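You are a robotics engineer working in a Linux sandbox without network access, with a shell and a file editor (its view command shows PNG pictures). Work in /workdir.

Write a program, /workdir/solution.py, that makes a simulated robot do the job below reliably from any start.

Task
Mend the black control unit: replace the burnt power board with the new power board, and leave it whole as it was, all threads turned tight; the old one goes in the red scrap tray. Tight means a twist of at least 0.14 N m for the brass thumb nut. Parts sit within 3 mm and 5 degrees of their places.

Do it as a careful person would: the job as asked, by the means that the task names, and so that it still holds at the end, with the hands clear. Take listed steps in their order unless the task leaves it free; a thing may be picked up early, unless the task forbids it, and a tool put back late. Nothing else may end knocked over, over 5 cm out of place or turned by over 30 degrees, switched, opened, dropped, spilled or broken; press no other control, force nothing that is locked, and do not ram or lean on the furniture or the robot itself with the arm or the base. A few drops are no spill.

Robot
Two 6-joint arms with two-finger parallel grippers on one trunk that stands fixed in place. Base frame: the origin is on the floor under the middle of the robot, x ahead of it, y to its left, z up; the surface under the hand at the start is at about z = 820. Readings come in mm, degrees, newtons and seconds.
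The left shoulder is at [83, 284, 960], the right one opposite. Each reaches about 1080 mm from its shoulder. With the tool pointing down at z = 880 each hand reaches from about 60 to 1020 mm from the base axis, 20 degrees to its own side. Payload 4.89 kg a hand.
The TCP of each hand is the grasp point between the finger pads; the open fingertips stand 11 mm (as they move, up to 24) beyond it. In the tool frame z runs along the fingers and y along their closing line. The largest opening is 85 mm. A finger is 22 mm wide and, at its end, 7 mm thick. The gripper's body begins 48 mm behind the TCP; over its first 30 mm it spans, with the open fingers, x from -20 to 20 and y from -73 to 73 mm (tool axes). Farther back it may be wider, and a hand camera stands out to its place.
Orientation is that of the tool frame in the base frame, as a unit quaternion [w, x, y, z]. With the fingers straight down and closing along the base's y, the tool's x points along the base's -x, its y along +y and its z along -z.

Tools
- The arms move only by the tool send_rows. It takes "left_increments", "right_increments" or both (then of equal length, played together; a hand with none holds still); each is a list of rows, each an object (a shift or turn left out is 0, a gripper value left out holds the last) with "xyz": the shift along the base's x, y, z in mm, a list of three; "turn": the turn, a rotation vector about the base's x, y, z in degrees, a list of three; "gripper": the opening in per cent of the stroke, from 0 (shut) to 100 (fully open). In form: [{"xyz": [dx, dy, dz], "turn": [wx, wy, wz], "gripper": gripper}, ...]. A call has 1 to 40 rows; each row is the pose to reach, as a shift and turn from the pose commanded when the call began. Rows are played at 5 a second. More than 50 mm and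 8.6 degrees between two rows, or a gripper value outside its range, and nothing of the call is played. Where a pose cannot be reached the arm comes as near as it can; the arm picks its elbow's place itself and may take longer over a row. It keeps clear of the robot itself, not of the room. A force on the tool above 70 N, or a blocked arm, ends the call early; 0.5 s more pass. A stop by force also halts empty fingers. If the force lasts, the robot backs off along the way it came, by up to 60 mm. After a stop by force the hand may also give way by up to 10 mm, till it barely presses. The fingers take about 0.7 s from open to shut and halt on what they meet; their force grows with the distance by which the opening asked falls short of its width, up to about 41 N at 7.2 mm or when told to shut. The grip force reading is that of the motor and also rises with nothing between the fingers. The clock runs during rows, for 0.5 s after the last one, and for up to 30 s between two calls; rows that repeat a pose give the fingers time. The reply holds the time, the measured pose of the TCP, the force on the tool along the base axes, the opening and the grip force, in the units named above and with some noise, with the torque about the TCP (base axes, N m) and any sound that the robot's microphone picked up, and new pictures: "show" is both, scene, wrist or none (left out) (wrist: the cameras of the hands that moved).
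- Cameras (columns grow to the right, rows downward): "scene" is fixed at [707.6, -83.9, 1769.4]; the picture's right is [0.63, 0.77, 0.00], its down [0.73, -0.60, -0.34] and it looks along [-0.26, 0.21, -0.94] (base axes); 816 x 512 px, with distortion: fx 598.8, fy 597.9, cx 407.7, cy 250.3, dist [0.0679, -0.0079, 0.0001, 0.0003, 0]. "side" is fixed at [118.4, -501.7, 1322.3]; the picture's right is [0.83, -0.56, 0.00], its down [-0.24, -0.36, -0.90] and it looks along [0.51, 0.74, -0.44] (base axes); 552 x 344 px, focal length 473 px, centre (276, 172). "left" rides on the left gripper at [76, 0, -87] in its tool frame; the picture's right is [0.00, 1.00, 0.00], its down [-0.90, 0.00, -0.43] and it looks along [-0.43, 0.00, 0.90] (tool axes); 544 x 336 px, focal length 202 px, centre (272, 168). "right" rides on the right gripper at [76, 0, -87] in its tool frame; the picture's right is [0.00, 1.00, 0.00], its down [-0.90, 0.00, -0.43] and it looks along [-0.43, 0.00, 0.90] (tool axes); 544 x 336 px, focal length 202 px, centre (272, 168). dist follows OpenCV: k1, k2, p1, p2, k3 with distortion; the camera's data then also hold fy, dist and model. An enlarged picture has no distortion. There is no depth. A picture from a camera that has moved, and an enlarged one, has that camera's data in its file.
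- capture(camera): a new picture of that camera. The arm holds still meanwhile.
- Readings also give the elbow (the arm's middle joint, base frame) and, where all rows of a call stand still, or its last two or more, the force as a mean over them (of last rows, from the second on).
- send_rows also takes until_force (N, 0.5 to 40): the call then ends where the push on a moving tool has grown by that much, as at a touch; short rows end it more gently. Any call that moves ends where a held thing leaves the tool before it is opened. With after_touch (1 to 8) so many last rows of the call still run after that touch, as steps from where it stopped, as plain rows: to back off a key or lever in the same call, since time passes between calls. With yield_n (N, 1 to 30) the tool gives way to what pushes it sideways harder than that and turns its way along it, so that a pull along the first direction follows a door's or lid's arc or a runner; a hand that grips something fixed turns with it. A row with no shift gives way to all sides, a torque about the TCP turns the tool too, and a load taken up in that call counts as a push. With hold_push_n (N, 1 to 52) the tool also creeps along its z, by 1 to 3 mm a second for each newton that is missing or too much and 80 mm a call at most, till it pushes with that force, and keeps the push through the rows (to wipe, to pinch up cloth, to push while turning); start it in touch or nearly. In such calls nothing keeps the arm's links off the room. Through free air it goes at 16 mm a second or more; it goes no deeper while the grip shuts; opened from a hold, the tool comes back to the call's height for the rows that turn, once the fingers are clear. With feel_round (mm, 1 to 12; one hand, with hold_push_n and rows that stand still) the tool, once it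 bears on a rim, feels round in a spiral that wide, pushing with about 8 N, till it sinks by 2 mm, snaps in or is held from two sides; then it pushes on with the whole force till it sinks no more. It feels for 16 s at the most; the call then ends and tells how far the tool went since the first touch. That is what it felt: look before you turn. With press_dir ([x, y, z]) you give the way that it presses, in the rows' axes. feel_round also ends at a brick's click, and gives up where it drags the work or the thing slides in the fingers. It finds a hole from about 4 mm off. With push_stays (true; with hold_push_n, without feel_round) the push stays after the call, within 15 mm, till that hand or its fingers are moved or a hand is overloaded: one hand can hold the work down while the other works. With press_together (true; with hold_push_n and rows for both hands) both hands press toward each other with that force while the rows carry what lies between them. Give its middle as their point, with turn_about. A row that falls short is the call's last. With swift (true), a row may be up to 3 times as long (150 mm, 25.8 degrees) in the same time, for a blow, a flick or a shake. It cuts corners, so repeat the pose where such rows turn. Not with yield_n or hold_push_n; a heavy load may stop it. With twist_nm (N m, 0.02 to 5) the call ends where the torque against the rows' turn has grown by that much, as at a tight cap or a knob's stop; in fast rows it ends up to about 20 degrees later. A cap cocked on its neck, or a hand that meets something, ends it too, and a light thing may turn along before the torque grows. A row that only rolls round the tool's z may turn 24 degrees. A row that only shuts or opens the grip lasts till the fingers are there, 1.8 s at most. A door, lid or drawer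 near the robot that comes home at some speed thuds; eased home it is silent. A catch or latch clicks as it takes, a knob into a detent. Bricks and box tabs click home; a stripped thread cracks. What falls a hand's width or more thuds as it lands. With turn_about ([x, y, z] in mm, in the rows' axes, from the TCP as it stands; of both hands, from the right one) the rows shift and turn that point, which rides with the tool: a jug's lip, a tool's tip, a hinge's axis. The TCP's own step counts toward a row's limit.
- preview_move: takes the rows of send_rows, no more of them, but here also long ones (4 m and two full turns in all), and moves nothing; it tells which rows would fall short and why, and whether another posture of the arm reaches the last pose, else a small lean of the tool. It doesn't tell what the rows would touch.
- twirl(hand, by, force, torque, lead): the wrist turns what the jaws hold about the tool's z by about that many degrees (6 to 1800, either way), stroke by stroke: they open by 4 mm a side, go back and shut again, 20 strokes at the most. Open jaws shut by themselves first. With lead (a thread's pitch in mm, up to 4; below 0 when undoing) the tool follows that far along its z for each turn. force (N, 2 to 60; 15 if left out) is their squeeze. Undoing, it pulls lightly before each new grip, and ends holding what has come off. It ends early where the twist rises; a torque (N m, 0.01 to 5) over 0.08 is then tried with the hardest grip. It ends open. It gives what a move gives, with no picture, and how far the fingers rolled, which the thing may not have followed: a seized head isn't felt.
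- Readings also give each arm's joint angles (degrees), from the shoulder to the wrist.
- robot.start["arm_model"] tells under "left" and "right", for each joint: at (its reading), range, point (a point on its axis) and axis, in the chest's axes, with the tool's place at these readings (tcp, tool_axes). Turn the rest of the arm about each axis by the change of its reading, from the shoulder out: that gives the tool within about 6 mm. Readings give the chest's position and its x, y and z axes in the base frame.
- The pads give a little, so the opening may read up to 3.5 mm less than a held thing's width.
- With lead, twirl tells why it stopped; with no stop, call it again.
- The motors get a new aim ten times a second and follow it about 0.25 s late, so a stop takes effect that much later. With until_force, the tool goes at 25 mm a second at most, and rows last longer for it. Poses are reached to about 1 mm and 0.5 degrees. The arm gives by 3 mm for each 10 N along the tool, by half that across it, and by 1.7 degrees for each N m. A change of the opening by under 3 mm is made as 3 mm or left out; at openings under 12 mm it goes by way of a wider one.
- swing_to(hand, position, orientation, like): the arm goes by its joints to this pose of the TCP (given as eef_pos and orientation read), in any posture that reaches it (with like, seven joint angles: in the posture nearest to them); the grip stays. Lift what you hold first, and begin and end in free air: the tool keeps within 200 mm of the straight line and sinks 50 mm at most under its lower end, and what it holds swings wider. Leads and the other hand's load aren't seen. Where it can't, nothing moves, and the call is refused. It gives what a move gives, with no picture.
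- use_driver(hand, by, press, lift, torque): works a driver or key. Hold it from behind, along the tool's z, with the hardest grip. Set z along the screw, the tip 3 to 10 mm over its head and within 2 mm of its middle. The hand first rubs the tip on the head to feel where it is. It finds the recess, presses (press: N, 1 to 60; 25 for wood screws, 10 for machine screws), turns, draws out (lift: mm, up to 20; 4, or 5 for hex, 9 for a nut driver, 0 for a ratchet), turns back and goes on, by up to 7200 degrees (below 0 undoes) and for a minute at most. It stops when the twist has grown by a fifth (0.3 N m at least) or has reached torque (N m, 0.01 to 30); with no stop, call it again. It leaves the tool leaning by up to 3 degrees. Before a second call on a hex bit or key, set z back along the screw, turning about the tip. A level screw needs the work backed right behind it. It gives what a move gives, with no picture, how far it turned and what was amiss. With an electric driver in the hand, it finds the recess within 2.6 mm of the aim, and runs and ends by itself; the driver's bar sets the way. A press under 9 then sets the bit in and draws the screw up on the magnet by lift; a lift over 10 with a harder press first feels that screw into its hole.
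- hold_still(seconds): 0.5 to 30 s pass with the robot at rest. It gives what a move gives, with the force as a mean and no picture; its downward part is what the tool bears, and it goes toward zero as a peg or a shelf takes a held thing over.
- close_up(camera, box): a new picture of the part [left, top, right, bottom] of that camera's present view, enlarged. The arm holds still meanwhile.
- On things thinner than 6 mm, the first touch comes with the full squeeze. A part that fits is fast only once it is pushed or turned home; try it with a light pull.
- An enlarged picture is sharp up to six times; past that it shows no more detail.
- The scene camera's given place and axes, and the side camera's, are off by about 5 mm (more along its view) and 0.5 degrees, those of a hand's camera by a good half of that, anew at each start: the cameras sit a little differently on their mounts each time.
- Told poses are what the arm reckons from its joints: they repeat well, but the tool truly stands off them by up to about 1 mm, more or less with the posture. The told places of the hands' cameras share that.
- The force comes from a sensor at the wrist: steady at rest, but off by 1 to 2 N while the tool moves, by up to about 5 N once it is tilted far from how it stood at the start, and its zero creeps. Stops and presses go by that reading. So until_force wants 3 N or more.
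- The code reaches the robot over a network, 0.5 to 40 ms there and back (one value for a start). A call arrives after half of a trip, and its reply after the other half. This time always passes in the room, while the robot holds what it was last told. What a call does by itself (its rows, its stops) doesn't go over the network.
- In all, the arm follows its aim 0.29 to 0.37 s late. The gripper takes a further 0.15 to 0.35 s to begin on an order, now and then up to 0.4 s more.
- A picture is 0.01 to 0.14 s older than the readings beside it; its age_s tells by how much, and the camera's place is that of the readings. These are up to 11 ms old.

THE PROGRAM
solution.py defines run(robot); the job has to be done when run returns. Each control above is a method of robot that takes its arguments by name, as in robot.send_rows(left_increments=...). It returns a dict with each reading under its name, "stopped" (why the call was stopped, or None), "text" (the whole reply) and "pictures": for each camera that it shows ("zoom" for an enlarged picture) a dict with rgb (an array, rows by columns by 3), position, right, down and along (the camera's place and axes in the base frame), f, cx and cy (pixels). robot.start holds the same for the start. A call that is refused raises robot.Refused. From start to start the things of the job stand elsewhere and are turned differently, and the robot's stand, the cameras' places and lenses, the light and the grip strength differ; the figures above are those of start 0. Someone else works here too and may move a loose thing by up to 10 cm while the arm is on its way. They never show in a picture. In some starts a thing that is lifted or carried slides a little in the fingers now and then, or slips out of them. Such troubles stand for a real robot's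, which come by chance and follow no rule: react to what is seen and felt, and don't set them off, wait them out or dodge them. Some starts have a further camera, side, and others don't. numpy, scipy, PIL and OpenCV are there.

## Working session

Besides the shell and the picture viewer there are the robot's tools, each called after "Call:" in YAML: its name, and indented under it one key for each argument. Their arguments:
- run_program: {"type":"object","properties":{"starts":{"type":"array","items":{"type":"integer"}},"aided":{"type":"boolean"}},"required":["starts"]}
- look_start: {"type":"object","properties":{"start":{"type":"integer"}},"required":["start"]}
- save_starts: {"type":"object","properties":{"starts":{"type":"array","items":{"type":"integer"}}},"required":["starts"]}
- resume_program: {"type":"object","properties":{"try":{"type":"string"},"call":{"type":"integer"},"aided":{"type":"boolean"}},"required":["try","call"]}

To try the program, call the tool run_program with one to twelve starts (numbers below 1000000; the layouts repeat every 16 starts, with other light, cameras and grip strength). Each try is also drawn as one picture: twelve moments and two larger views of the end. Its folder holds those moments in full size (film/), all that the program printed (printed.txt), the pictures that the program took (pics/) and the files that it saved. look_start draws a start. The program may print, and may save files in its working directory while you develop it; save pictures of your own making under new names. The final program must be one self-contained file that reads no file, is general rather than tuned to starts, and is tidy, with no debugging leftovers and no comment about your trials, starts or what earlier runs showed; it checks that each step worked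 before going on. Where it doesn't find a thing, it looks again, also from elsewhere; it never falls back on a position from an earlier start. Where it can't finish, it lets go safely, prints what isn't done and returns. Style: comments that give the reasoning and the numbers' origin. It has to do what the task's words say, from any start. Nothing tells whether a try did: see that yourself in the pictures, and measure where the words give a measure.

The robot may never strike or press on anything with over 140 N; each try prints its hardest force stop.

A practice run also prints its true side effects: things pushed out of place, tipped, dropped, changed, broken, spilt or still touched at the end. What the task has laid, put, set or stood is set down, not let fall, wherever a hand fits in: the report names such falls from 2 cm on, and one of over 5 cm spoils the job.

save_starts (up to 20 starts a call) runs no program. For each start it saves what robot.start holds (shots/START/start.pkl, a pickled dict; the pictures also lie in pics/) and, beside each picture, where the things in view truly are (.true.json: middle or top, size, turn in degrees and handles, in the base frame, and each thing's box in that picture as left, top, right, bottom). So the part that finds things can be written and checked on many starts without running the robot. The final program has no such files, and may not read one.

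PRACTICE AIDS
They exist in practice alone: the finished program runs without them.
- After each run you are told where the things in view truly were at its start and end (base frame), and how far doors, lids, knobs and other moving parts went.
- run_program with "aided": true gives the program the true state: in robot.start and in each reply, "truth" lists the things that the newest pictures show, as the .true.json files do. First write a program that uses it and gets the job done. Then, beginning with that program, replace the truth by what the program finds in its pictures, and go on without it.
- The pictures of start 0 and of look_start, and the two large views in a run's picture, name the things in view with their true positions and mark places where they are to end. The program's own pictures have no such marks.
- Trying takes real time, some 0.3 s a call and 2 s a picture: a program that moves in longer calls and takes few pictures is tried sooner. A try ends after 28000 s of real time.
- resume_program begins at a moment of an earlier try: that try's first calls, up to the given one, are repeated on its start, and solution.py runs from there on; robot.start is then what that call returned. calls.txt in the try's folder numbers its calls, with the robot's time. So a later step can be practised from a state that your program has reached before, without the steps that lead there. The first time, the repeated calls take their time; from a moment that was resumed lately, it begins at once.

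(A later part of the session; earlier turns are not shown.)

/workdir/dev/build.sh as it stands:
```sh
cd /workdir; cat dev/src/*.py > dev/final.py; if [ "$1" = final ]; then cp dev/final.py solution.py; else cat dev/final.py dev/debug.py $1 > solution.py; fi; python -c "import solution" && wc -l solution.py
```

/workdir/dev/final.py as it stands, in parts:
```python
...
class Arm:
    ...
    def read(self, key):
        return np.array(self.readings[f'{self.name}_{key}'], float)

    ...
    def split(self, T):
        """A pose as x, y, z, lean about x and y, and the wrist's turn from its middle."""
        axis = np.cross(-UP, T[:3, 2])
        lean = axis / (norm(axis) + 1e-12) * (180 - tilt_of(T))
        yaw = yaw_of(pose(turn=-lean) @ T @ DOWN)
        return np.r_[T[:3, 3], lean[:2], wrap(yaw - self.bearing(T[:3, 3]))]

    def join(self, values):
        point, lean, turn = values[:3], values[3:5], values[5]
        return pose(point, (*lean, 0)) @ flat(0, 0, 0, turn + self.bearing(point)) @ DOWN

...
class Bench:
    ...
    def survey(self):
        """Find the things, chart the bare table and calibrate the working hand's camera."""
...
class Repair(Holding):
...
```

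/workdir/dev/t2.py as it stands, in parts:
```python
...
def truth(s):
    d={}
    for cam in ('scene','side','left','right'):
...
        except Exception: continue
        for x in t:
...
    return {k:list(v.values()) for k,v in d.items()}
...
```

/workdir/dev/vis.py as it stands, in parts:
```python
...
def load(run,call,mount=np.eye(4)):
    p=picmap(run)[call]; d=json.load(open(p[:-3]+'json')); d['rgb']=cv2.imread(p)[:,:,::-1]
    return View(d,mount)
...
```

```bash
cd /workdir/dev; cat src/65_holding.py src/70_repair.py; cat debug.py; cat lg.py; cat t6.py; cat vis.py
```

```text
# ----------------------------------------------------------------------------
# Holding the case down. It weighs 5 N and slides easily: the logic board's plug
# would lift it, and a nut would spin it from about 0.1 N m on.
# ----------------------------------------------------------------------------

ELBOW_ROOM = 12.0       # least gap between the two arms' balls


@dataclass
class Hold:
    arm: Arm
    at: np.ndarray
    opening: float
    way: list           # poses that lead there from the arm's rest


class Holding(Handling):

    def clutter(self, balls):
        """How far balls dip, beside the case and not over bare table, into the 100 mm that things stand up."""
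        cells = np.rint((balls[:, 1::-1] - self.grid[0, 0, 1::-1]) / CELL).astype(int)
        room = self.room[tuple(np.clip(cells, 0, len(self.room) - 1).T)]
        beside = norm(balls[:, :2] - self.case.at[:2, 3], axis=1) > 110
        dip = self.level + 100 + balls[:, 3] - balls[:, 2]
        return np.max(dip, where=beside & (room < balls[:, 3]), initial=0)

    def best_hold(self, arm, poses, opening, busy):
        """The first of the poses that clears the other arm's balls and the clutter best, or None."""
        options = []
        for T in filter(arm.reaches, poses):
            balls = arm.balls(T, opening)
            if gap(balls, busy) > ELBOW_ROOM:
                options.append((self.clutter(balls) - min(gap(balls, busy), 25), T))
        for _, T in sorted(options, key=lambda option: round(option[0] / 5))[:20]:
            near = lifted(T @ pose((0, 0, -70)), 25)
            back = T[:3, 2] * (-1, -1, 0) / norm(T[:2, 2])
            # To pass under the other arm's wrist, the hand has to come in low from farther off.
            for distance in (0, 120, 240):
                way = [pose(distance * back) @ near, near][not distance:] + [lifted(T, 10)]
                path = [P for ends in zip([self.rest_pose(arm)] + way, way) for P in arm.path(*ends)]
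                if all(arm.reaches(P) and gap(arm.balls(P, opening), busy) > ELBOW_ROOM for P in path):
                    return Hold(arm, T, opening, way)
        return None

    def rim_hold(self):
        """The arm and grip that draw the logic board out, and the hold that goes with them.

        The other hand comes in along the case, leaning by 50 degrees, and rests a fingertip
        on either long rim: an opening of 74 mm puts the pads' middles over them.
        """
        for (arm, other), turn, end in itertools.product(
                itertools.permutations(self.arms.values()), (180, 90, 270), (0, 180)):
            grip = grip_pose(LOGIC, end + turn)
            T = self.case.at @ LOGIC_SEAT @ grip
            rest = self.case.at @ flat(0, 0, 0, end) @ pose((-48, 0, RIM + 19), (0, -50, 0)) @ DOWN
            hold = arm.reaches(T, self.hover(T)) and self.best_hold(other, [rest], 74, arm.balls(T, 18))
            if hold:
                return arm, grip, hold
        raise GiveUp('no second hand can reach the case to hold it down')

    def lid_hold(self, seat):
        """The range that the wrist can turn a nut through, and the hold that goes with it.

        The shut fingers press on the flat of the lid beside its fins, best far from the nut.
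        """
        hand = self.hand
        point = apply(self.case.at @ seat, (0, 0, NUT.grip_z))
        toward_nut = self.case.at @ flat(0, 0, 0, 0 if seat[0, 3] > 0 else 180)
        poses = []
        for x, lean, swing, roll in itertools.product(
                (-48, -20, 5), (40, 50), sorted(range(-150, 151, 15), key=abs), (90, -90, 0, 180)):
            touch = flat(x, np.copysign(31, -swing), LID_TOP + 11, swing)   # 11: the fingertips' radius
            poses.append(toward_nut @ touch @ pose(turn=(0, -lean, 0)) @ flat(0, 0, 13, roll) @ DOWN)
        poses = list(filter(self.helper.reaches, poses))
        for span in (2 * WRIST_TURN, 220, 110):
            for low in np.arange(-WRIST_TURN, WRIST_TURN - span + 1, 55):
                work = [hand.upright(point, turn) for turn in np.linspace(low, low + span, int(span / 25))]
                work += [self.hover(T) for T in work]
                if hand.reaches(*work):
                    hold = self.best_hold(self.helper, poses, 0, np.concatenate([hand.balls(T, 32) for T in work]))
                    if hold:
                        return low, low + span, hold
        raise GiveUp('no second hand can reach the lid to hold it down')

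    @contextmanager
    def holding(self, hold):
        """Keep the case pressed down with about 15 N."""
        arm, passed = hold.arm, []
        try:
            for T in hold.way:
                passed.append(T)
                arm.move(T, hold.opening)
            arm.settle(hold.way[-1])
            zero = arm.read('force')[2]
            if not arm.feel(lifted(hold.at, -8), 18) or arm.tool[2, 3] > hold.at[2, 3] + 6:
                raise Slipped('the second hand did not meet the case where it should')
            for _ in range(4):
                missing = 15 - (arm.read('force')[2] - zero)
                if missing > 2:     # the arm gives by about 0.3 mm a newton
                    arm.play([(lifted(arm.aim, -0.3 * missing * share), None) for share in (0.5, 1, 1)])
            yield
        finally:
            for T in reversed(passed):
                arm.move(T, step=5 if T is hold.way[-1] else 45)
            self.rest(arm)


# ----------------------------------------------------------------------------
# The repair.
# ----------------------------------------------------------------------------

PITCH = 1.0             # of the studs' thread
TURNS = 6.1             # from the thread's start to the lid
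TIGHT = 0.14            # N m, as the task says


class Repair(Holding):

    def find_case(self, turn=None):
        """Look at the case from straight above, with the hand in line with it."""
        def vantage():
            options = [self.case.at @ flat(0, 0, TRANSIT, end) @ DOWN for end in (0, 180)]
            now = self.hand.split(self.hand.aim)[5] if turn is None else turn
            options.sort(key=lambda T: (not self.hand.reaches(T), abs(self.hand.split(T)[5] - now)))
            return self.hand, options[0]

        self.find(self.case, vantage)

    def rolls(self, point, start, end, rise=0.0, per_row=23.8):
        """Steps that roll the upright hand about a point, from one turn of the wrist to another."""
        shares = np.linspace(0, 1, int(np.ceil(abs(end - start) / per_row)) + 1)[1:]
        return [(self.hand.upright(point + UP * rise * s, start + (end - start) * s), None)
                for s in shares]

    def regrip(self, point, start, end, opening):
        """Steps that let go of a nut, turn the wrist back and take it again."""
        here = self.hand.upright(point, start)
        return [(here, None), (here, 31), *self.rolls(point, start, end), (self.hand.upright(point, end), opening)]

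    def over_nut(self, seat, end):
        """Bring the hand over a nut's seat, at one end of its stroke; returns stroke and hold."""
        self.find_case()
        plan = self.lid_hold(seat)
        self.travel(self.hand, self.hand.upright((self.case.at @ seat)[:3, 3], plan[end]), 32)
        return plan

    def unscrew(self, nut, seat):
        """Turn a nut off its stud and leave it in the fingers."""
        hand = self.hand
        low, high, hold = self.over_nut(seat, 0)
        travel = (high - low) / 360 * PITCH
        with self.holding(hold):
            self.confirm(hand.name, self.case)      # pressing may have shifted it a little
            nut.at = self.case.at @ seat
            point = apply(nut.at, (0, 0, NUT.grip_z))
            self.grasp(hand, nut, inv(nut.at) @ hand.upright(point, low))
            for stroke in range(int(2 * TURNS * PITCH / travel)):
                steps = self.regrip(point, high, low, 16) if stroke else []
                steps += self.rolls(point, low, high, travel)
                point = point + UP * travel
                # A nut that is still on the thread holds against 2 mm of lift with about 4 N.
                hand.play(steps + [(hand.upright(point + 2 * UP, high), None)] * 3)
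                if hand.read('force')[2] > self.unloaded - 1.6:
                    break
            else:
                raise GiveUp(f'the {nut.name} does not come off')
            hand.set_fingers(0)
        self.lift()

    def remove_nut(self, nut, seat):
        self.unscrew(nut, seat)
        self.set_down(self.parking(nut))

    def remove_lid(self):
        self.lid.at = self.case.at @ LID_SEAT
        self.park(self.lid)
        self.case.shape = CASE

    def remove_logic(self):
        """The logic board is a push fit, which holds more than the case weighs."""
        logic = self.logic
        self.find_case()
        logic.at = self.case.at @ LOGIC_SEAT
        arm, grip, hold = self.rim_hold()
        self.travel(arm, logic.at @ grip)
        self.grasp(arm, logic, grip)
        with self.holding(hold):
            arm.play([(lifted(arm.aim, height), None) for height in (1, 2, 3, 4, 5, 6, 6, 6)], until_force=25)
        self.lift()
        self.set_down(self.parking(logic))

    def scrap(self):
        self.find_case()
        self.burnt.at = self.case.at @ POWER_SEAT
        self.find(self.tray, lambda: (self.hand, self.lookout(self.tray.at[:, 3], 0, 150)))
        goals = [self.tray.at @ flat(0, 0, TRAY_FLOOR, end + yaw) for end in (0, 180) for yaw in (0, -18, 18)]
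        self.set_down(self.take(self.burnt, goals, False))

    def insert(self, thing, seat, tips, rest):
        """Bring a part down over studs or pins with their tips at that height, to rest mm over its seat."""
        hand = self.hand
        self.find_case()
        turns = range(0, 360, 15) if thing.shape is NUT else [0]
        plan = self.take(thing, [self.case.at @ seat @ flat(0, 0, 0, turn) for turn in turns], True)
        self.carry(plan.goal @ plan.grip)
        self.regard()
        height = self.lower(plan.goal, tips - seat[2, 3])
        LOG('      inserted', thing.name, height)
        if height > rest + 2.5:
            hand.play([(hand.aim, None)] * 5, hold_push_n=8, feel_round=4)
            height = (hand.tool - plan.goal @ self.grip)[2, 3]
            LOG('      felt', thing.name, height)
        if height > rest + 2.5:
            raise GiveUp(f'the {thing.name} does not go down')

    def fit_power(self):
        self.insert(self.new, POWER_SEAT, PIN_TIP, 0)
        self.release()

    def fit_logic(self):
        hand = self.hand
        self.insert(self.logic, LOGIC_SEAT, STUD_TIP, 1)
        for _ in range(8):
            if 'snap' in hand.play([(lifted(hand.aim, -depth), None) for depth in (1, 2, 2)])['text']:
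                break
        else:
            raise GiveUp('the logic board does not snap in')
        hand.move(hand.tool)
        self.release()

    def fit_lid(self):
        self.insert(self.lid, LID_SEAT, STUD_TIP, 0)
        self.release()
        self.case.shape = UNIT

    def fit_nut(self, nut, seat):
        self.insert(nut, seat, STUD_TIP, 5.5)
        self.release()

    def screw_down(self, nut, seat):
        hand = self.hand
        low, high, hold = self.over_nut(seat, 1)
        travel = (high - low) / 360 * PITCH
        with self.holding(hold):
            self.confirm(hand.name, self.case)
            nut.at = self.case.at @ seat
            point = apply(nut.at, (0, 0, NUT.grip_z + 1))
            self.straddle(hand, nut, hand.upright(point, high))
            turn = high
            for turns in (TURNS + 0.3, 1, 1, 2):
                for _ in range(int(np.ceil(turns * PITCH / travel))):
                    # 1.5 mm of push start the thread; so light a grip slips once the nut is snug.
                    pushed = point - 1.5 * UP
                    hand.play(self.regrip(point, turn, high, 17) + [(hand.upright(pushed, high), None)]
                              + self.rolls(pushed, high, low, -travel))
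                    turn = low
                hand.play(self.regrip(point, turn, high, None) + [(hand.upright(point, high), None)])
                zero = hand.read('moment')[2]
                hand.set_fingers(0)
                twists = []
                for turn in np.arange(high - 3, high - 46, -3):
                    hand.play([(hand.upright(point, turn), None)] * 2)
                    twists.append(hand.read('moment')[2] - zero)
                    if twists[-1] > 1.6 * TIGHT:
                        break
                hand.set_fingers(31)
                LOG('      twists', np.array(twists))
                if max(twists) > 1.3 * TIGHT:
                    break
            else:
                raise GiveUp(f'the {nut.name} does not come tight')
            self.rise(hand)

    def run(self):
        self.survey()
        for nut, seat in zip(self.nuts, NUT_SEATS):
            self.remove_nut(nut, seat)
        self.remove_lid()
        self.remove_logic()
        self.scrap()
        self.fit_power()
        self.fit_logic()
        self.fit_lid()
        for nut, seat in zip(self.nuts, NUT_SEATS):
            self.fit_nut(nut, seat)
            self.screw_down(nut, seat)
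        self.rest(self.hand)


def run(robot):
    try:
        Repair(robot).run()
    except (GiveUp, Slipped) as reason:
        print('Not done:', reason)


# ---- development wrapper ----
import pickle as _pk, sys as _sys, time as _tm, traceback as _tb
np.set_printoptions(precision=2, suppress=True, linewidth=200)
_log = open('log.txt', 'w'); _n = dict(call=0, pic=0); _fits = []
def show(T): return np.r_[T[:3, 3], yaw_of(T), turn_of(inv(levelled(T)) @ T)[:2]]
def LOG(*a): print(*a, file=_log, flush=True)
def _who():
    names = [f.name for f in _tb.extract_stack()[:-2] if not f.name.startswith(('_', '<')) and f.name not in ('run', 'play', 'main')]
    return '.'.join(names[-3:])
class _Robot:
    def __init__(s, r): s._r = r; s.start = r.start; s.Refused = r.Refused
    def __getattr__(s, k):
        def call(**kw):
            o = getattr(s._r, k)(**kw); _n['call'] += 1
            if k == 'close_up': _n['pic'] = _n['call']; o['pictures']['zoom']['call'] = _n['call']
            return o
        return call
_play = Arm.play
def play(self, steps, **o):
    r = _play(self, steps, **o); e = inv(steps[-1][0]) @ self.tool
    extra = [l for l in r['text'].split('\n') if not l.startswith(('time_s', 'left_', 'right_', 'chest', 'right joints', 'left joints', 'stopped', 'truth'))]
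    LOG('%3d t%.1f %s %s n%d' % (_n['call'], r['time_s'], self.name[0], _who(), len(steps)), self.split(self.tool).round(1), 'e', (self.tool - steps[-1][0])[:3, 3].round(1), round(norm(turn_of(e)), 2),
        'F', self.read('force'), 'Mz', self.read('moment')[2], 'w', self.read('gripper_width'), (r['stopped'] or '')[:60], ' '.join(extra)[:120])
    return r
Arm.play = play
_vi = View.__init__
def _init(self, p, mount=np.eye(4)): _vi(self, p, mount); self.call = p.get('call')
View.__init__ = _init
_fit = fit
def fit(views, shape, guess, slack, reach, calibrate=False):
    m0 = views[0].mount
    T, q = _fit(views, shape, guess, slack, reach, calibrate)
    name = [k for k, v in globals().items() if v is shape and k.isupper()][0]
    LOG('      fit', views[0].call, _who(), name, 'q %.2f' % q, show(T), 'd', show(inv(guess) @ T), *((views[0].mount[:3, 3], turn_of(views[0].mount)) if calibrate else ()))
    _fits.append(dict(calls=[v.call for v in views], shape=name, guess=guess, slack=slack, reach=reach, T=T, q=q, mount=views[0].mount, m0=m0, who=_who()))
    _pk.dump(_fits, open('fits.pkl', 'wb'))
    return T, q
_seek = seek
def seek(view, shape, middle, radius, z):
    r = _seek(view, shape, middle, radius, z); LOG('      seek', view.call, z, [(round(float(s), 2), show(T)[[0, 1, 3]]) for s, T in r]); return r
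_run = run
def run(robot):
    t = _tm.time(); _run(_Robot(robot)); LOG('wall', _tm.time() - t)
import re,sys
a,b=(int(sys.argv[2]),int(sys.argv[3])) if len(sys.argv)>3 else (0,1e9)
on=False
for l in open(f'/workdir/runs/{sys.argv[1]}/log.txt'):
    m=re.match(r'\s*(\d+) t(\S+) (.) (\S*) n(\d+) \[(.*?)\] e \[(.*?)\] (\S+) F \[(.*?)\] Mz (\S+) w (\S+)(.*)',l)
    if m:
        on=a<=int(m[1])<=b
        p=m[6].split(); 
        if on: print(m[1],m[3],'.'.join(m[4].split('.')[-2:]),'n'+m[5],*p[:3],'t',p[5],'e',*m[7].split(),'F',*m[9].split(),'Mz',m[10],'w',m[11],m[12].strip().replace('stopped in row','STOP').replace('(right hand): the force on the tool change','')[:60])
    elif on: print(' '.join(l.split())[:170])
exec(open('/workdir/dev/t5.py').read().split("if __name__=='__main__':\n    A,B")[0])
for f in ('00_head','65_holding','70_repair'): exec(open(f'/workdir/dev/src/{f}.py').read())
import time
def bench(s):
    r=R(); r.start=pickle.load(open(f'/workdir/shots/{s}/start.pkl','rb')); b=Repair(r); b.case.at=caseof(s)
    b.room=clearance(View(undist(r.start['pictures']['scene'])),b.grid); return b
def desc(b,h):
    T=h.at; return 'az%4.0f lean%3.0f camz%4.0f way%d cl%3.0f'%(np.degrees(np.arctan2(-T[1,2],-T[0,2]))%360,180-tilt_of(T),apply(T,(76,0,-97))[2]-820,len(h.way),b.clutter(h.arm.balls(T,h.opening)))
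if __name__=='__main__':
  for s in range(16):
    b=bench(s); line=f'{s:2d}'; t=time.time()
    try: arm,grip,h=b.rim_hold(); line+=f' {arm.name[0]} {yaw_of(grip@DOWN):4.0f} '+desc(b,h)
    except GiveUp: line+=' NONE'
    for seat in NUT_SEATS:
        try: lo,hi,h=b.lid_hold(seat); line+=f' | {lo:4.0f} {hi:4.0f} '+desc(b,h)
        except GiveUp: line+=' | NONE'
    print(line,'%.1fs'%(time.time()-t))
import glob,pickle,sys
for f in sorted(glob.glob('/workdir/dev/src/[0-3]*.py')): exec(compile(open(f).read(),f,'exec'))
np.set_printoptions(precision=2,suppress=True,linewidth=170)
def L(n): return pickle.load(open('/workdir/runs/'+n+'.pkl','rb'))
def overlay(view,shape,T,reach=1.,k=2):
    edges=clear_edges(view,shape,T)
    im=cv2.resize(view.rgb[:,:,::-1].astype(np.uint8),None,fx=k,fy=k,interpolation=cv2.INTER_CUBIC)
    m=match_edges(view,edges,T,reach); e=edge_misfit(view,m,T); tol=max(1.5,.4/view.project(T[:3,3])[1])
    for p in view.project(apply(T,m[0]))[0]: cv2.circle(im,tuple(np.int32(np.clip((p+.5)*k,-9e3,9e3))),2,(0,0,255),-1)
    for p,r in zip(m[1][m[4]],e[m[4]]): cv2.circle(im,tuple(np.int32((p+.5)*k)),2,(0,255,0) if abs(r)<tol else (255,0,255),-1)
    return im
def sheet(ims,cols,name,w=816):
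    h=int(w*336/544); ims=[cv2.resize(i,(w,h),interpolation=cv2.INTER_AREA) for i in ims]
    while len(ims)%cols: ims.append(np.zeros_like(ims[0]))
    cv2.imwrite(name,np.vstack([np.hstack(ims[i:i+cols]) for i in range(0,len(ims),cols)]))
def show(T): return np.r_[T[:3,3],yaw_of(T),turn_of(inv(levelled(T))@T)[:2]]
import json,os
def picmap(run):
    calls=[int(l.split()[0]) for l in open(f'/workdir/runs/{run}/calls.txt') if 'close_up' in l]
    pics=sorted(glob.glob(f'/workdir/runs/{run}/pics/*_zoom.png'),key=lambda p:int(os.path.basename(p).split('_')[0]))
    return dict(zip(calls,pics))
def load(run,call,mount=np.eye(4)):
    p=picmap(run)[call]; d=json.load(open(p[:-3]+'json')); d['rgb']=cv2.imread(p)[:,:,::-1]
    return View(d,mount)
def fits(run): return pickle.load(open(f'/workdir/runs/{run}/fits.pkl','rb'))
def fitim(run,call,k=2,which=-1):
    f=[f for f in fits(run) if f['calls'][0]==call][which]
    return overlay(load(run,call,f['mount']),globals()[f['shape']],f['T'],k=k)
```

```bash
cd /workdir; ls runs | tail -20; ls runs/018* | head -30; cat dev/t5.py | head -30; cat dev/t2.py | head -30; python - <<'E'
import json
d=json.load(open('/workdir/shots/13/pics/000_scene.true.json')) if 0 else None
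import glob
print(glob.glob('/workdir/shots/13/*'), glob.glob('/workdir/shots/13/pics/*'))
E
```

```text
010_start0
011_start0
012_start0
013_start0
013_start1
013_start2
014_start0
014_start1
014_start15
015_start1
016_start1
017_start1
018_start16
018_start18
018_start19
018_start22
018_start25
018_start28
018_start29
018_start31
runs/018_start16:
calls.txt
film
film.png
fits.pkl
log.txt
pics
printed.txt
solution.py

runs/018_start18:
calls.txt
film
film.png
fits.pkl
log.txt
pics
printed.txt
solution.py

runs/018_start19:
calls.txt
film
film.png
fits.pkl
log.txt
pics
printed.txt
solution.py

exec(open('/workdir/dev/t2.py').read().split("if __name__")[0])
for f in ('40_arm','50_eyes','60_handling'): exec(open(f'/workdir/dev/src/{f}.py').read())
class R: pass
def arms(s):
    r=R(); r.start=pickle.load(open(f'/workdir/shots/{s}/start.pkl','rb')); return Arm(r,'right',r.start),Arm(r,'left',r.start)
def caseof(s):
    x=truth(s)['control unit lid'][0]; return flat(*x['centre'][:2],820,x['yaw'])
if __name__=='__main__':
    A,B=arms(15)
    print('stop',gap(A.balls(A.join(np.r_[699.6,-74.7,876.4,0,0,-167.6]),18),B.balls(B.join(np.r_[580.2,-44,985.6,21.3,-36.7,55.2]),74)))
    for s in range(16):
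        C=caseof(s); line=f'{s:2d} {yaw_of(C):5.0f}'
        for W,H in ((A,B),(B,A)):
            for end in (0,180):
                hold=C@flat(0,0,0,end)@pose((-48,0,63),(0,-50,0))@DOWN
                line+=' | '
                for turn in (180,90,270):
                    T=C@LOGIC_SEAT@grip_pose(LOGIC,end+turn)
                    line+=('%4.0f'%gap(W.balls(T,18),H.balls(hold,74))) if W.reaches(T) and H.reaches(hold) else '   -'
        if s==0:
            h38=C@pose((-48,0,63),(0,-38,0))@DOWN; line+=' lean38 %.0f'%gap(A.balls(C@LOGIC_SEAT@grip_pose(LOGIC,180),18),B.balls(h38,74))
        print(line)
exec(open('/workdir/dev/vis.py').read())
import json
def undist(p):
    if 'dist' not in p: return p
    K=np.array([[p['f'],0,p['cx']],[0,p['fy'],p['cy']],[0,0,1]]); K2=K.copy(); K2[1,1]=p['f']
    return dict(p,rgb=cv2.undistort(p['rgb'],K,np.array(p['dist']),None,K2))
def truth(s):
    d={}
    for cam in ('scene','side','left','right'):
        try: t=json.load(open(f'/workdir/shots/{s}/pics/000_{cam}.true.json'))['things']
        except Exception: continue
        for x in t:
            if isinstance(x,dict) and 'centre' in x: d.setdefault(x['name'],{})[tuple(x['centre'])]=x
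    return {k:list(v.values()) for k,v in d.items()}
def feat(c):
    l=np.log(np.asarray(c,float)+8); return np.stack([l.mean(-1),l[...,0]-l[...,1],l[...,1]-l[...,2]],-1)
if __name__=='__main__':
  rows={}
  for s in range(16):
    d=pickle.load(open(f'shots/{s}/start.pkl','rb')); t=truth(s)
    for cam,p in d['pictures'].items():
        v=View(undist(p)); F=feat(cv2.blur(v.rgb,(3,3)))
        tan=(F[...,1]>.12)&(F[...,1]<.5)&(F[...,2]>.12)&(F[...,2]<.6)&(F[...,0]>4)
        tab=np.median(F[tan],0); rows.setdefault('table',[]).append(tab)
        seen=[x['name'] for x in json.load(open(f'/workdir/shots/{s}/pics/000_{cam}.true.json'))['things'] if isinstance(x,dict)]
        def at(name,obj,pts):
            if obj not in t or obj not in seen: return
            for x in t[obj]:
                uv=v.project(apply(flat(*x['centre'][:2],0,x['yaw']),np.array(pts,float)))[0]
                if v.holds(uv).all(): rows.setdefault(name,[]).append(np.median(feat(v.sample(uv[None])[0]),0)-tab)
['/workdir/shots/13/start.pkl', '/workdir/shots/13/pics'] ['/workdir/shots/13/pics/000_scene.png', '/workdir/shots/13/pics/000_left.json', '/workdir/shots/13/pics/000_left.png', '/workdir/shots/13/pics/000_side.true.json', '/workdir/shots/13/pics/000_scene.json', '/workdir/shots/13/pics/000_scene.true.json', '/workdir/shots/13/pics/000_right.true.json', '/workdir/shots/13/pics/000_right.png', '/workdir/shots/13/pics/000_left.true.json', '/workdir/shots/13/pics/000_side.json', '/workdir/shots/13/pics/000_right.json', '/workdir/shots/13/pics/000_side.png']
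```

View /workdir/shots/13/pics/000_scene.png

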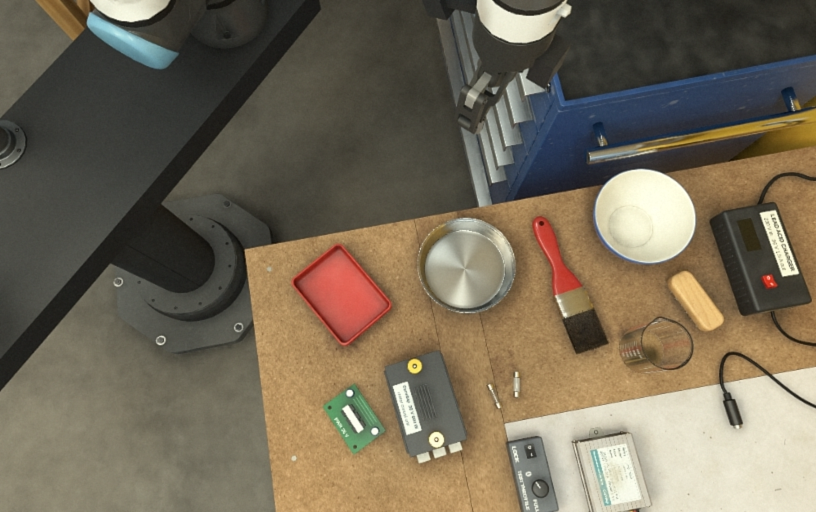

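```bash
cd /workdir; python - <<'E'
exec(open('/workdir/dev/t2.py').read().split("if __name__")[0])
for s in range(16):
    t=truth(s)
    print(s, '; '.join('%s %d,%d'%(k.replace('control unit','cu')[:14],*v[0]['centre'][:2]) for k,v in t.items() if 'nut' not in k and 'lid' not in k))
t=truth(13)
for k,v in t.items(): print(k,[ (x['centre'],x.get('size')) for x in v])
E
```

```text
0 cu case 671,37; new power boar 493,-34; steel parts di 573,290; soft paint bru 714,361; red scrap tray 469,194; wash bowl 753,499; smoky glass fu 734,186; clear glass fu 716,153; lab beaker 863,340; power lock swi 795,115; scrubbing brus 887,442
1 cu case 650,-72; new power boar 447,-32; steel parts di 573,219; soft paint bru 714,290; red scrap tray 467,134; smoky glass fu 735,115; clear glass fu 716,82; wash bowl 753,428; lab beaker 863,269; power lock swi 795,44; throttle knob 829,9; scrubbing brus 887,371
2 cu case 562,-63; new power boar 420,-5; steel parts di 608,184; red scrap tray 502,99; soft paint bru 750,255
3 cu case 833,-84; new power boar 786,139
4 cu case 595,-73; new power boar 421,6; steel parts di 608,184; red scrap tray 502,99; soft paint bru 750,255; smoky glass fu 770,79; clear glass fu 751,46; power lock swi 830,8; lab beaker 898,233; throttle knob 865,-26; wash bowl 788,392; test throttle  852,-18
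5 cu case 579,-96; new power boar 703,-21; steel parts di 608,184; red scrap tray 413,5; soft paint bru 749,255; clear glass fu 751,47; smoky glass fu 770,79
6 cu case 667,-107; new power boar 437,-26; steel parts di 608,184; red scrap tray 509,76; soft paint bru 750,255; clear glass fu 751,46; smoky glass fu 770,79; power lock swi 830,8; wash bowl 788,392; lab beaker 898,233; throttle knob 865,-26; test throttle  852,-18
7 cu case 694,-164; new power boar 598,-33; steel parts di 608,184; red scrap tray 482,52; clear glass fu 751,46; smoky glass fu 770,79; soft paint bru 750,255; power lock swi 830,8; throttle knob 865,-26
8 cu case 787,-122; new power boar 616,-53; steel parts di 608,184; red scrap tray 459,58; soft paint bru 750,255; clear glass fu 751,46; smoky glass fu 770,79; power lock swi 830,8; wash bowl 788,392; lab beaker 898,233; throttle knob 865,-26; test throttle  852,-18
9 cu case 747,-153; new power boar 646,-1; red scrap tray 735,141; throttle knob 943,-180
10 cu case 594,-71; new power boar 446,-11; steel parts di 608,184; red scrap tray 502,99; soft paint bru 750,255; wash bowl 788,392; smoky glass fu 770,79; clear glass fu 751,46
11 cu case 635,-159; new power boar 650,-23; steel parts di 608,184; red scrap tray 459,21; clear glass fu 751,47; smoky glass fu 770,79; power lock swi 830,9; soft paint bru 749,255; throttle knob 865,-26; test throttle  852,-17
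12 cu case 905,-175; new power boar 960,-21; red scrap tray 897,141
13 cu case 745,46; new power boar 666,-29; steel parts di 679,255; soft paint bru 820,326; wash bowl 859,463; red scrap tray 542,112
14 cu case 611,-10; new power boar 430,48; steel parts di 573,290; soft paint bru 714,361; red scrap tray 481,165; smoky glass fu 735,185; clear glass fu 716,152; wash bowl 753,499; lab beaker 863,339; power lock swi 795,114; throttle knob 829,80; test throttle  817,88
15 cu case 704,-73; new power boar 558,-24; steel parts di 643,219; red scrap tray 467,73; clear glass fu 787,82; smoky glass fu 805,115; soft paint bru 785,290
control unit case [([745.0, 46.0, 850.0], [143.0, 84.0, 60.0])]
new power board [([666.0, -29.0, 831.0], [84.0, 58.0, 22.0])]
control unit lid [([740.0, 50.0, 870.0], [130.0, 84.0, 19.0])]
brass thumb nut [([700.0, 82.0, 875.0], [20.0, 21.0, 17.0]), ([781.0, 17.0, 875.0], [20.0, 21.0, 17.0])]
steel parts dish [([679.0, 255.0, 841.0], [150.0, 146.0, 42.0])]
soft paint brush [([820.0, 326.0, 828.0], [220.0, 51.0, 17.0])]
wash bowl [([859.0, 463.0, 854.0], [150.0, 148.0, 68.0])]
red scrap tray [([542.0, 112.0, 831.0], [135.0, 100.0, 22.0])]
```

```bash
cd /workdir; cat > dev/x_survey.py <<'E'

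def _only(self):
    self.survey()
    _pk.dump(dict(room=self.room, case=self.case.at, new=self.new.at, tray=self.tray.at, mount=self.hand.mount), open('chart.pkl', 'wb'))
Repair.run = _only
E
sh dev/build.sh dev/x_survey.py
```

```text
1303 solution.py
```

Call:
run_program:
  starts: [35,36,37,39,40,42,43,46]

```text
start 35: the program ran to its end; ended at 22 s after 29 calls; force stops 0; side effects: none; picture: runs/019_start35/film.png
truly, at the start (base frame, mm): control unit case middle [833.0, -84.0, 850.0], turned -65.0 degrees; new power board middle [786.0, 139.0, 831.0], turned -116.0 degrees; control unit lid middle [830.0, -78.0, 870.0], turned -65.0 degrees; brass thumb nut middle [808.0, -31.0, 875.0], turned -65.0 degrees; brass thumb nut middle [852.0, -125.0, 875.0], turned -65.0 degrees; ctl scrap top [900.0, 89.0, 824.0], turned -92.0 degrees
truly, at the end (base frame, mm): control unit case middle [833.0, -84.0, 850.0], turned -65.0 degrees; new power board middle [786.0, 139.0, 831.0], turned -116.0 degrees; control unit lid middle [830.0, -78.0, 870.0], turned -65.0 degrees; brass thumb nut middle [808.0, -31.0, 875.0], turned -65.0 degrees; brass thumb nut middle [852.0, -125.0, 875.0], turned -65.0 degrees; ctl scrap top [900.0, 89.0, 824.0], turned -92.0 degrees; red scrap tray middle [900.0, 89.0, 831.0], turned -92.0 degrees; clear glass fuse middle [1064.0, -99.0, 825.0], turned -78.0 degrees; smoky glass fuse middle [1100.0, -89.0, 825.0], turned -104.0 degrees; power lock switch middle [1093.0, -182.0, 853.0], turned to -13.0 degrees (shut -13.0, open 13.0); steel parts dish middle [1060.0, 100.0, 841.0], turned -90.0 degrees; test throttle box middle [1090.0, -215.0, 834.0], turned -90.0 degrees; throttle knob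 middle [1093.0, -230.0, 860.0], turned to 0.0 degrees (shut 0.0, open 230.0); throttle lead middle [1128.0, -302.0, 827.0]; soft paint brush middle [1210.0, 50.0, 828.0], turned -82.0 degrees
truly, parts that move: power lock switch turns from -13 (shut) to 13 (open) degrees: -13 at the start, -13 to -13 on the way, -13 at the end; throttle knob turns from 0 (shut) to 230 (open) degrees: 0 at the start, 0 to 0 on the way, 0 at the end

start 36: the program ran to its end; ended at 19 s after 27 calls; force stops 0; side effects: none; picture: runs/019_start36/film.png
truly, at the start (base frame, mm): control unit case middle [595.0, -73.0, 850.0], turned -20.0 degrees; new power board middle [421.0, 6.0, 831.0], turned -145.0 degrees; control unit lid middle [589.0, -71.0, 870.0], turned -20.0 degrees; brass thumb nut middle [540.0, -54.0, 875.0], turned -20.0 degrees; brass thumb nut middle [638.0, -89.0, 875.0], turned -20.0 degrees; ctl scrap top [502.0, 99.0, 824.0], turned -45.0 degrees; steel parts dish middle [608.0, 184.0, 841.0], turned -45.0 degrees; red scrap tray middle [502.0, 99.0, 831.0], turned -45.0 degrees; soft paint brush middle [750.0, 255.0, 828.0], turned -37.0 degrees; smoky glass fuse middle [770.0, 79.0, 825.0], turned -59.0 degrees; clear glass fuse middle [751.0, 46.0, 825.0], turned -33.0 degrees; wash bowl middle [788.0, 392.0, 854.0], turned -45.0 degrees; power lock switch middle [830.0, 8.0, 853.0], turned to -13.0 degrees (shut -13.0, open 13.0); throttle knob middle [865.0, -26.0, 860.0], turned to 0.0 degrees (shut 0.0, open 230.0)
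truly, at the end (base frame, mm): control unit case middle [595.0, -73.0, 850.0], turned -20.0 degrees; new power board middle [421.0, 6.0, 831.0], turned -145.0 degrees; control unit lid middle [589.0, -71.0, 870.0], turned -20.0 degrees; brass thumb nut middle [540.0, -54.0, 875.0], turned -20.0 degrees; brass thumb nut middle [638.0, -89.0, 875.0], turned -20.0 degrees; ctl scrap top [502.0, 99.0, 824.0], turned -45.0 degrees; red scrap tray middle [502.0, 99.0, 831.0], turned -45.0 degrees; clear glass fuse middle [751.0, 46.0, 825.0], turned -33.0 degrees; smoky glass fuse middle [770.0, 79.0, 825.0], turned -59.0 degrees; power lock switch middle [830.0, 8.0, 853.0], turned to -13.0 degrees (shut -13.0, open 13.0); steel parts dish middle [608.0, 184.0, 841.0], turned -45.0 degrees; test throttle box middle [852.0, -18.0, 834.0], turned -45.0 degrees; throttle knob middle [865.0, -26.0, 860.0], turned to 0.0 degrees (shut 0.0, open 230.0); throttle lead middle [940.0, -53.0, 827.0]; soft paint brush middle [750.0, 255.0, 828.0], turned -37.0 degrees; spare motor controller middle [941.0, 49.0, 838.0], turned -45.0 degrees
truly, parts that move: power lock switch turns from -13 (shut) to 13 (open) degrees: -13 at the start, -13 to -13 on the way, -13 at the end; throttle knob turns from 0 (shut) to 230 (open) degrees: 0 at the start, 0 to 0 on the way, 0 at the end

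start 37: the program ran to its end; ended at 20 s after 27 calls; force stops 0; side effects: none; picture: runs/019_start37/film.png
truly, at the start (base frame, mm): control unit case middle [579.0, -96.0, 850.0], turned -7.0 degrees; new power board middle [703.0, -22.0, 831.0], turned -77.0 degrees; control unit lid middle [572.0, -95.0, 870.0], turned -7.0 degrees; brass thumb nut middle [521.0, -89.0, 875.0], turned -7.0 degrees; brass thumb nut middle [624.0, -102.0, 875.0], turned -7.0 degrees; ctl scrap top [413.0, 5.0, 824.0], turned -45.0 degrees; steel parts dish middle [608.0, 184.0, 841.0], turned -45.0 degrees; red scrap tray middle [413.0, 5.0, 831.0], turned -45.0 degrees; soft paint brush middle [750.0, 255.0, 828.0], turned -37.0 degrees; clear glass fuse middle [751.0, 46.0, 825.0], turned -33.0 degrees; smoky glass fuse middle [770.0, 79.0, 825.0], turned -59.0 degrees
truly, at the end (base frame, mm): control unit case middle [579.0, -96.0, 850.0], turned -7.0 degrees; new power board middle [703.0, -22.0, 831.0], turned -77.0 degrees; control unit lid middle [572.0, -95.0, 870.0], turned -7.0 degrees; brass thumb nut middle [521.0, -89.0, 875.0], turned -7.0 degrees; brass thumb nut middle [624.0, -102.0, 875.0], turned -7.0 degrees; ctl scrap top [413.0, 5.0, 824.0], turned -45.0 degrees; red scrap tray middle [413.0, 5.0, 831.0], turned -45.0 degrees; clear glass fuse middle [751.0, 46.0, 825.0], turned -33.0 degrees; smoky glass fuse middle [770.0, 79.0, 825.0], turned -59.0 degrees; power lock switch middle [830.0, 8.0, 853.0], turned to -13.0 degrees (shut -13.0, open 13.0); steel parts dish middle [608.0, 184.0, 841.0], turned -45.0 degrees; test throttle box middle [852.0, -18.0, 834.0], turned -45.0 degrees; throttle knob middle [865.0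, -26.0, 860.0], turned to 0.0 degrees (shut 0.0, open 230.0); throttle lead middle [940.0, -53.0, 827.0]; soft paint brush middle [750.0, 255.0, 828.0], turned -37.0 degrees; spare motor controller middle [941.0, 49.0, 838.0], turned -45.0 degrees
truly, parts that move: power lock switch turns from -13 (shut) to 13 (open) degrees: -13 at the start, -13 to -13 on the way, -13 at the end; throttle knob turns from 0 (shut) to 230 (open) degrees: 0 at the start, 0 to 0 on the way, 0 at the end

start 39: the program ran to its end; ended at 19 s after 25 calls; force stops 0; side effects: none; picture: runs/019_start39/film.png
truly, at the start (base frame, mm): control unit case middle [694.0, -164.0, 850.0], turned -108.0 degrees; new power board middle [598.0, -33.0, 831.0], turned -126.0 degrees; control unit lid middle [696.0, -158.0, 870.0], turned -108.0 degrees; brass thumb nut middle [711.0, -108.0, 875.0], turned -108.0 degrees; brass thumb nut middle [680.0, -207.0, 875.0], turned -108.0 degrees; ctl scrap top [482.0, 52.0, 824.0], turned -54.0 degrees; steel parts dish middle [608.0, 184.0, 841.0], turned -45.0 degrees; red scrap tray middle [482.0, 52.0, 831.0], turned -54.0 degrees; clear glass fuse middle [751.0, 46.0, 825.0], turned -33.0 degrees; smoky glass fuse middle [770.0, 79.0, 825.0], turned -59.0 degrees; soft paint brush middle [750.0, 255.0, 828.0], turned -37.0 degrees; power lock switch middle [830.0, 8.0, 853.0], turned to -13.0 degrees (shut -13.0, open 13.0); throttle knob middle [865.0, -26.0, 860.0], turned to 0.0 degrees (shut 0.0, open 230.0); test throttle box middle [852.0, -18.0, 834.0], turned -45.0 degrees; lab beaker middle [898.0, 233.0, 867.0], turned -45.0 degrees; wash bowl middle [788.0, 392.0, 854.0], turned -45.0 degrees
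truly, at the end (base frame, mm): control unit case middle [694.0, -164.0, 850.0], turned -108.0 degrees; new power board middle [598.0, -33.0, 831.0], turned -126.0 degrees; control unit lid middle [696.0, -158.0, 870.0], turned -108.0 degrees; brass thumb nut middle [711.0, -108.0, 875.0], turned -108.0 degrees; brass thumb nut middle [680.0, -207.0, 875.0], turned -108.0 degrees; ctl scrap top [482.0, 52.0, 824.0], turned -54.0 degrees; throttle knob middle [865.0, -26.0, 860.0], turned to 0.0 degrees (shut 0.0, open 230.0); power lock switch middle [830.0, 8.0, 853.0], turned to -13.0 degrees (shut -13.0, open 13.0); test throttle box middle [852.0, -18.0, 834.0], turned -45.0 degrees; clear glass fuse middle [751.0, 46.0, 825.0], turned -33.0 degrees; smoky glass fuse middle [770.0, 79.0, 825.0], turned -59.0 degrees; throttle lead middle [940.0, -53.0, 827.0]; red scrap tray middle [482.0, 52.0, 831.0], turned -54.0 degrees; spare motor controller middle [941.0, 49.0, 838.0], turned -45.0 degrees; spare blue output wire middle [1001.0, -40.0, 828.0]; steel parts dish middle [608.0, 184.0, 841.0], turned -45.0 degrees
truly, parts that move: power lock switch turns from -13 (shut) to 13 (open) degrees: -13 at the start, -13 to -13 on the way, -13 at the end; throttle knob turns from 0 (shut) to 230 (open) degrees: 0 at the start, 0 to 0 on the way, 0 at the end

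start 40: the program ran to its end; ended at 20 s after 27 calls; force stops 0; side effects: none; picture: runs/019_start40/film.png
truly, at the start (base frame, mm): control unit case middle [787.0, -122.0, 850.0], turned -15.0 degrees; new power board middle [616.0, -53.0, 831.0], turned 6.0 degrees; control unit lid middle [781.0, -120.0, 870.0], turned -15.0 degrees; brass thumb nut middle [731.0, -107.0, 875.0], turned -15.0 degrees; brass thumb nut middle [831.0, -134.0, 875.0], turned -15.0 degrees; ctl scrap top [459.0, 58.0, 824.0], turned -45.0 degrees; steel parts dish middle [608.0, 184.0, 841.0], turned -45.0 degrees; red scrap tray middle [459.0, 58.0, 831.0], turned -45.0 degrees; soft paint brush middle [750.0, 255.0, 828.0], turned -37.0 degrees; clear glass fuse middle [751.0, 46.0, 825.0], turned -33.0 degrees; smoky glass fuse middle [770.0, 79.0, 825.0], turned -59.0 degrees
truly, at the end (base frame, mm): control unit case middle [787.0, -122.0, 850.0], turned -15.0 degrees; new power board middle [616.0, -53.0, 831.0], turned 6.0 degrees; control unit lid middle [781.0, -120.0, 870.0], turned -15.0 degrees; brass thumb nut middle [731.0, -107.0, 875.0], turned -15.0 degrees; brass thumb nut middle [831.0, -134.0, 875.0], turned -15.0 degrees; ctl scrap top [459.0, 58.0, 824.0], turned -45.0 degrees; throttle knob middle [865.0, -26.0, 860.0], turned to 0.0 degrees (shut 0.0, open 230.0); test throttle box middle [852.0, -18.0, 834.0], turned -45.0 degrees; power lock switch middle [830.0, 8.0, 853.0], turned to -13.0 degrees (shut -13.0, open 13.0); clear glass fuse middle [751.0, 46.0, 825.0], turned -33.0 degrees; throttle lead middle [940.0, -53.0, 827.0]; smoky glass fuse middle [770.0, 79.0, 825.0], turned -59.0 degrees; spare motor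 controller middle [941.0, 49.0, 838.0], turned -45.0 degrees; spare blue output wire middle [1001.0, -40.0, 828.0]; spare yellow output wire middle [1022.0, -19.0, 828.0]; blue spade socket middle [1046.0, -91.0, 826.0], turned 45.0 degrees
truly, parts that move: throttle knob turns from 0 (shut) to 230 (open) degrees: 0 at the start, 0 to 0 on the way, 0 at the end; power lock switch turns from -13 (shut) to 13 (open) degrees: -13 at the start, -13 to -13 on the way, -13 at the end

start 42: the program ran to its end; ended at 20 s after 29 calls; force stops 0; side effects: none; picture: runs/019_start42/film.png
truly, at the start (base frame, mm): control unit case middle [594.0, -71.0, 850.0], turned -16.0 degrees; new power board middle [446.0, -11.0, 831.0], turned 151.0 degrees; control unit lid middle [587.0, -69.0, 870.0], turned -16.0 degrees; brass thumb nut middle [537.0, -55.0, 875.0], turned -16.0 degrees; brass thumb nut middle [637.0, -84.0, 875.0], turned -16.0 degrees; ctl scrap top [502.0, 99.0, 824.0], turned -45.0 degrees; steel parts dish middle [608.0, 184.0, 841.0], turned -45.0 degrees; red scrap tray middle [502.0, 99.0, 831.0], turned -45.0 degrees; soft paint brush middle [749.0, 255.0, 828.0], turned -37.0 degrees; clear glass fuse middle [751.0, 47.0, 825.0], turned -33.0 degrees; throttle knob middle [865.0, -26.0, 860.0], turned to 0.0 degrees (shut 0.0, open 230.0); smoky glass fuse middle [770.0, 79.0, 825.0], turned -59.0 degrees; power lock switch middle [830.0, 9.0, 853.0], turned to -13.0 degrees (shut -13.0, open 13.0); test throttle box middle [852.0, -17.0, 834.0], turned -45.0 degrees
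truly, at the end (base frame, mm): control unit case middle [594.0, -71.0, 850.0], turned -16.0 degrees; new power board middle [446.0, -11.0, 831.0], turned 151.0 degrees; control unit lid middle [587.0, -69.0, 870.0], turned -16.0 degrees; brass thumb nut middle [537.0, -55.0, 875.0], turned -16.0 degrees; brass thumb nut middle [637.0, -84.0, 875.0], turned -16.0 degrees; ctl scrap top [502.0, 99.0, 824.0], turned -45.0 degrees; red scrap tray middle [502.0, 99.0, 831.0], turned -45.0 degrees; clear glass fuse middle [751.0, 47.0, 825.0], turned -33.0 degrees; smoky glass fuse middle [770.0, 79.0, 825.0], turned -59.0 degrees; power lock switch middle [830.0, 9.0, 853.0], turned to -13.0 degrees (shut -13.0, open 13.0); steel parts dish middle [608.0, 184.0, 841.0], turned -45.0 degrees; test throttle box middle [852.0, -17.0, 834.0], turned -45.0 degrees; throttle knob middle [865.0, -26.0, 860.0], turned to 0.0 degrees (shut 0.0, open 230.0); throttle lead middle [940.0, -52.0, 827.0]; soft paint brush middle [749.0, 255.0, 828.0], turned -37.0 degrees; spare motor controller middle [940.0, 50.0, 838.0], turned -45.0 degrees
truly, parts that move: throttle knob turns from 0 (shut) to 230 (open) degrees: 0 at the start, 0 to 0 on the way, 0 at the end; power lock switch turns from -13 (shut) to 13 (open) degrees: -13 at the start, -13 to -13 on the way, -13 at the end

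start 43: the program ran to its end; ended at 19 s after 25 calls; force stops 0; side effects: none; picture: runs/019_start43/film.png
truly, at the start (base frame, mm): control unit case middle [635.0, -159.0, 850.0], turned -48.0 degrees; new power board middle [650.0, -23.0, 831.0], turned 128.0 degrees; control unit lid middle [630.0, -154.0, 870.0], turned -48.0 degrees; brass thumb nut middle [596.0, -115.0, 875.0], turned -48.0 degrees; brass thumb nut middle [665.0, -193.0, 875.0], turned -48.0 degrees; ctl scrap top [459.0, 21.0, 824.0], turned 85.0 degrees; steel parts dish middle [608.0, 184.0, 841.0], turned -45.0 degrees; red scrap tray middle [459.0, 21.0, 831.0], turned 85.0 degrees; clear glass fuse middle [751.0, 46.0, 825.0], turned -33.0 degrees; smoky glass fuse middle [770.0, 79.0, 825.0], turned -59.0 degrees; soft paint brush middle [750.0, 255.0, 828.0], turned -37.0 degrees; power lock switch middle [830.0, 8.0, 853.0], turned to -13.0 degrees (shut -13.0, open 13.0); throttle knob middle [865.0, -26.0, 860.0], turned to 0.0 degrees (shut 0.0, open 230.0); test throttle box middle [852.0, -18.0, 834.0], turned -45.0 degrees; wash bowl middle [788.0, 392.0, 854.0], turned -45.0 degrees; lab beaker middle [898.0, 233.0, 867.0], turned -45.0 degrees
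truly, at the end (base frame, mm): control unit case middle [635.0, -159.0, 850.0], turned -48.0 degrees; new power board middle [650.0, -23.0, 831.0], turned 128.0 degrees; control unit lid middle [630.0, -154.0, 870.0], turned -48.0 degrees; brass thumb nut middle [596.0, -115.0, 875.0], turned -48.0 degrees; brass thumb nut middle [665.0, -193.0, 875.0], turned -48.0 degrees; ctl scrap top [459.0, 21.0, 824.0], turned 85.0 degrees; clear glass fuse middle [751.0, 46.0, 825.0], turned -33.0 degrees; red scrap tray middle [459.0, 21.0, 831.0], turned 85.0 degrees; power lock switch middle [830.0, 8.0, 853.0], turned to -13.0 degrees (shut -13.0, open 13.0); throttle knob middle [865.0, -26.0, 860.0], turned to 0.0 degrees (shut 0.0, open 230.0); test throttle box middle [852.0, -18.0, 834.0], turned -45.0 degrees; smoky glass fuse middle [770.0, 79.0, 825.0], turned -59.0 degrees; throttle lead middle [940.0, -53.0, 827.0]; steel parts dish middle [608.0, 184.0, 841.0], turned -45.0 degrees; spare motor controller middle [941.0, 49.0, 838.0], turned -45.0 degrees; spare blue output wire middle [1001.0, -40.0, 828.0]
truly, parts that move: power lock switch turns from -13 (shut) to 13 (open) degrees: -13 at the start, -13 to -13 on the way, -13 at the end; throttle knob turns from 0 (shut) to 230 (open) degrees: 0 at the start, 0 to 0 on the way, 0 at the end

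start 46: the program ran to its end; ended at 19 s after 25 calls; force stops 0; side effects: none; picture: runs/019_start46/film.png
truly, at the start (base frame, mm): control unit case middle [611.0, -10.0, 850.0], turned -38.0 degrees; new power board middle [430.0, 48.0, 831.0], turned -139.0 degrees; control unit lid middle [606.0, -6.0, 870.0], turned -38.0 degrees; brass thumb nut middle [565.0, 26.0, 875.0], turned -38.0 degrees; brass thumb nut middle [647.0, -38.0, 875.0], turned -38.0 degrees; ctl scrap top [481.0, 165.0, 824.0], turned -45.0 degrees; steel parts dish middle [573.0, 290.0, 841.0], turned -45.0 degrees; red scrap tray middle [481.0, 165.0, 831.0], turned -45.0 degrees; clear glass fuse middle [716.0, 153.0, 825.0], turned -33.0 degrees; smoky glass fuse middle [734.0, 186.0, 825.0], turned -59.0 degrees; soft paint brush middle [714.0, 361.0, 828.0], turned -37.0 degrees; power lock switch middle [795.0, 115.0, 853.0], turned to -13.0 degrees (shut -13.0, open 13.0)
truly, at the end (base frame, mm): control unit case middle [611.0, -10.0, 850.0], turned -38.0 degrees; new power board middle [430.0, 48.0, 831.0], turned -139.0 degrees; control unit lid middle [606.0, -6.0, 870.0], turned -38.0 degrees; brass thumb nut middle [565.0, 26.0, 875.0], turned -38.0 degrees; brass thumb nut middle [647.0, -38.0, 875.0], turned -38.0 degrees; ctl scrap top [481.0, 165.0, 824.0], turned -45.0 degrees; clear glass fuse middle [716.0, 153.0, 825.0], turned -33.0 degrees; power lock switch middle [795.0, 115.0, 853.0], turned to -13.0 degrees (shut -13.0, open 13.0); red scrap tray middle [481.0, 165.0, 831.0], turned -45.0 degrees; throttle knob middle [829.0, 80.0, 860.0], turned to 0.0 degrees (shut 0.0, open 230.0); test throttle box middle [817.0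, 89.0, 834.0], turned -45.0 degrees; smoky glass fuse middle [734.0, 186.0, 825.0], turned -59.0 degrees; steel parts dish middle [573.0, 290.0, 841.0], turned -45.0 degrees; throttle lead middle [905.0, 54.0, 827.0]; spare motor controller middle [905.0, 156.0, 838.0], turned -45.0 degrees; spare blue output wire middle [966.0, 67.0, 828.0]
truly, parts that move: power lock switch turns from -13 (shut) to 13 (open) degrees: -13 at the start, -13 to -13 on the way, -13 at the end; throttle knob turns from 0 (shut) to 230 (open) degrees: 0 at the start, 0 to 0 on the way, 0 at the end
```

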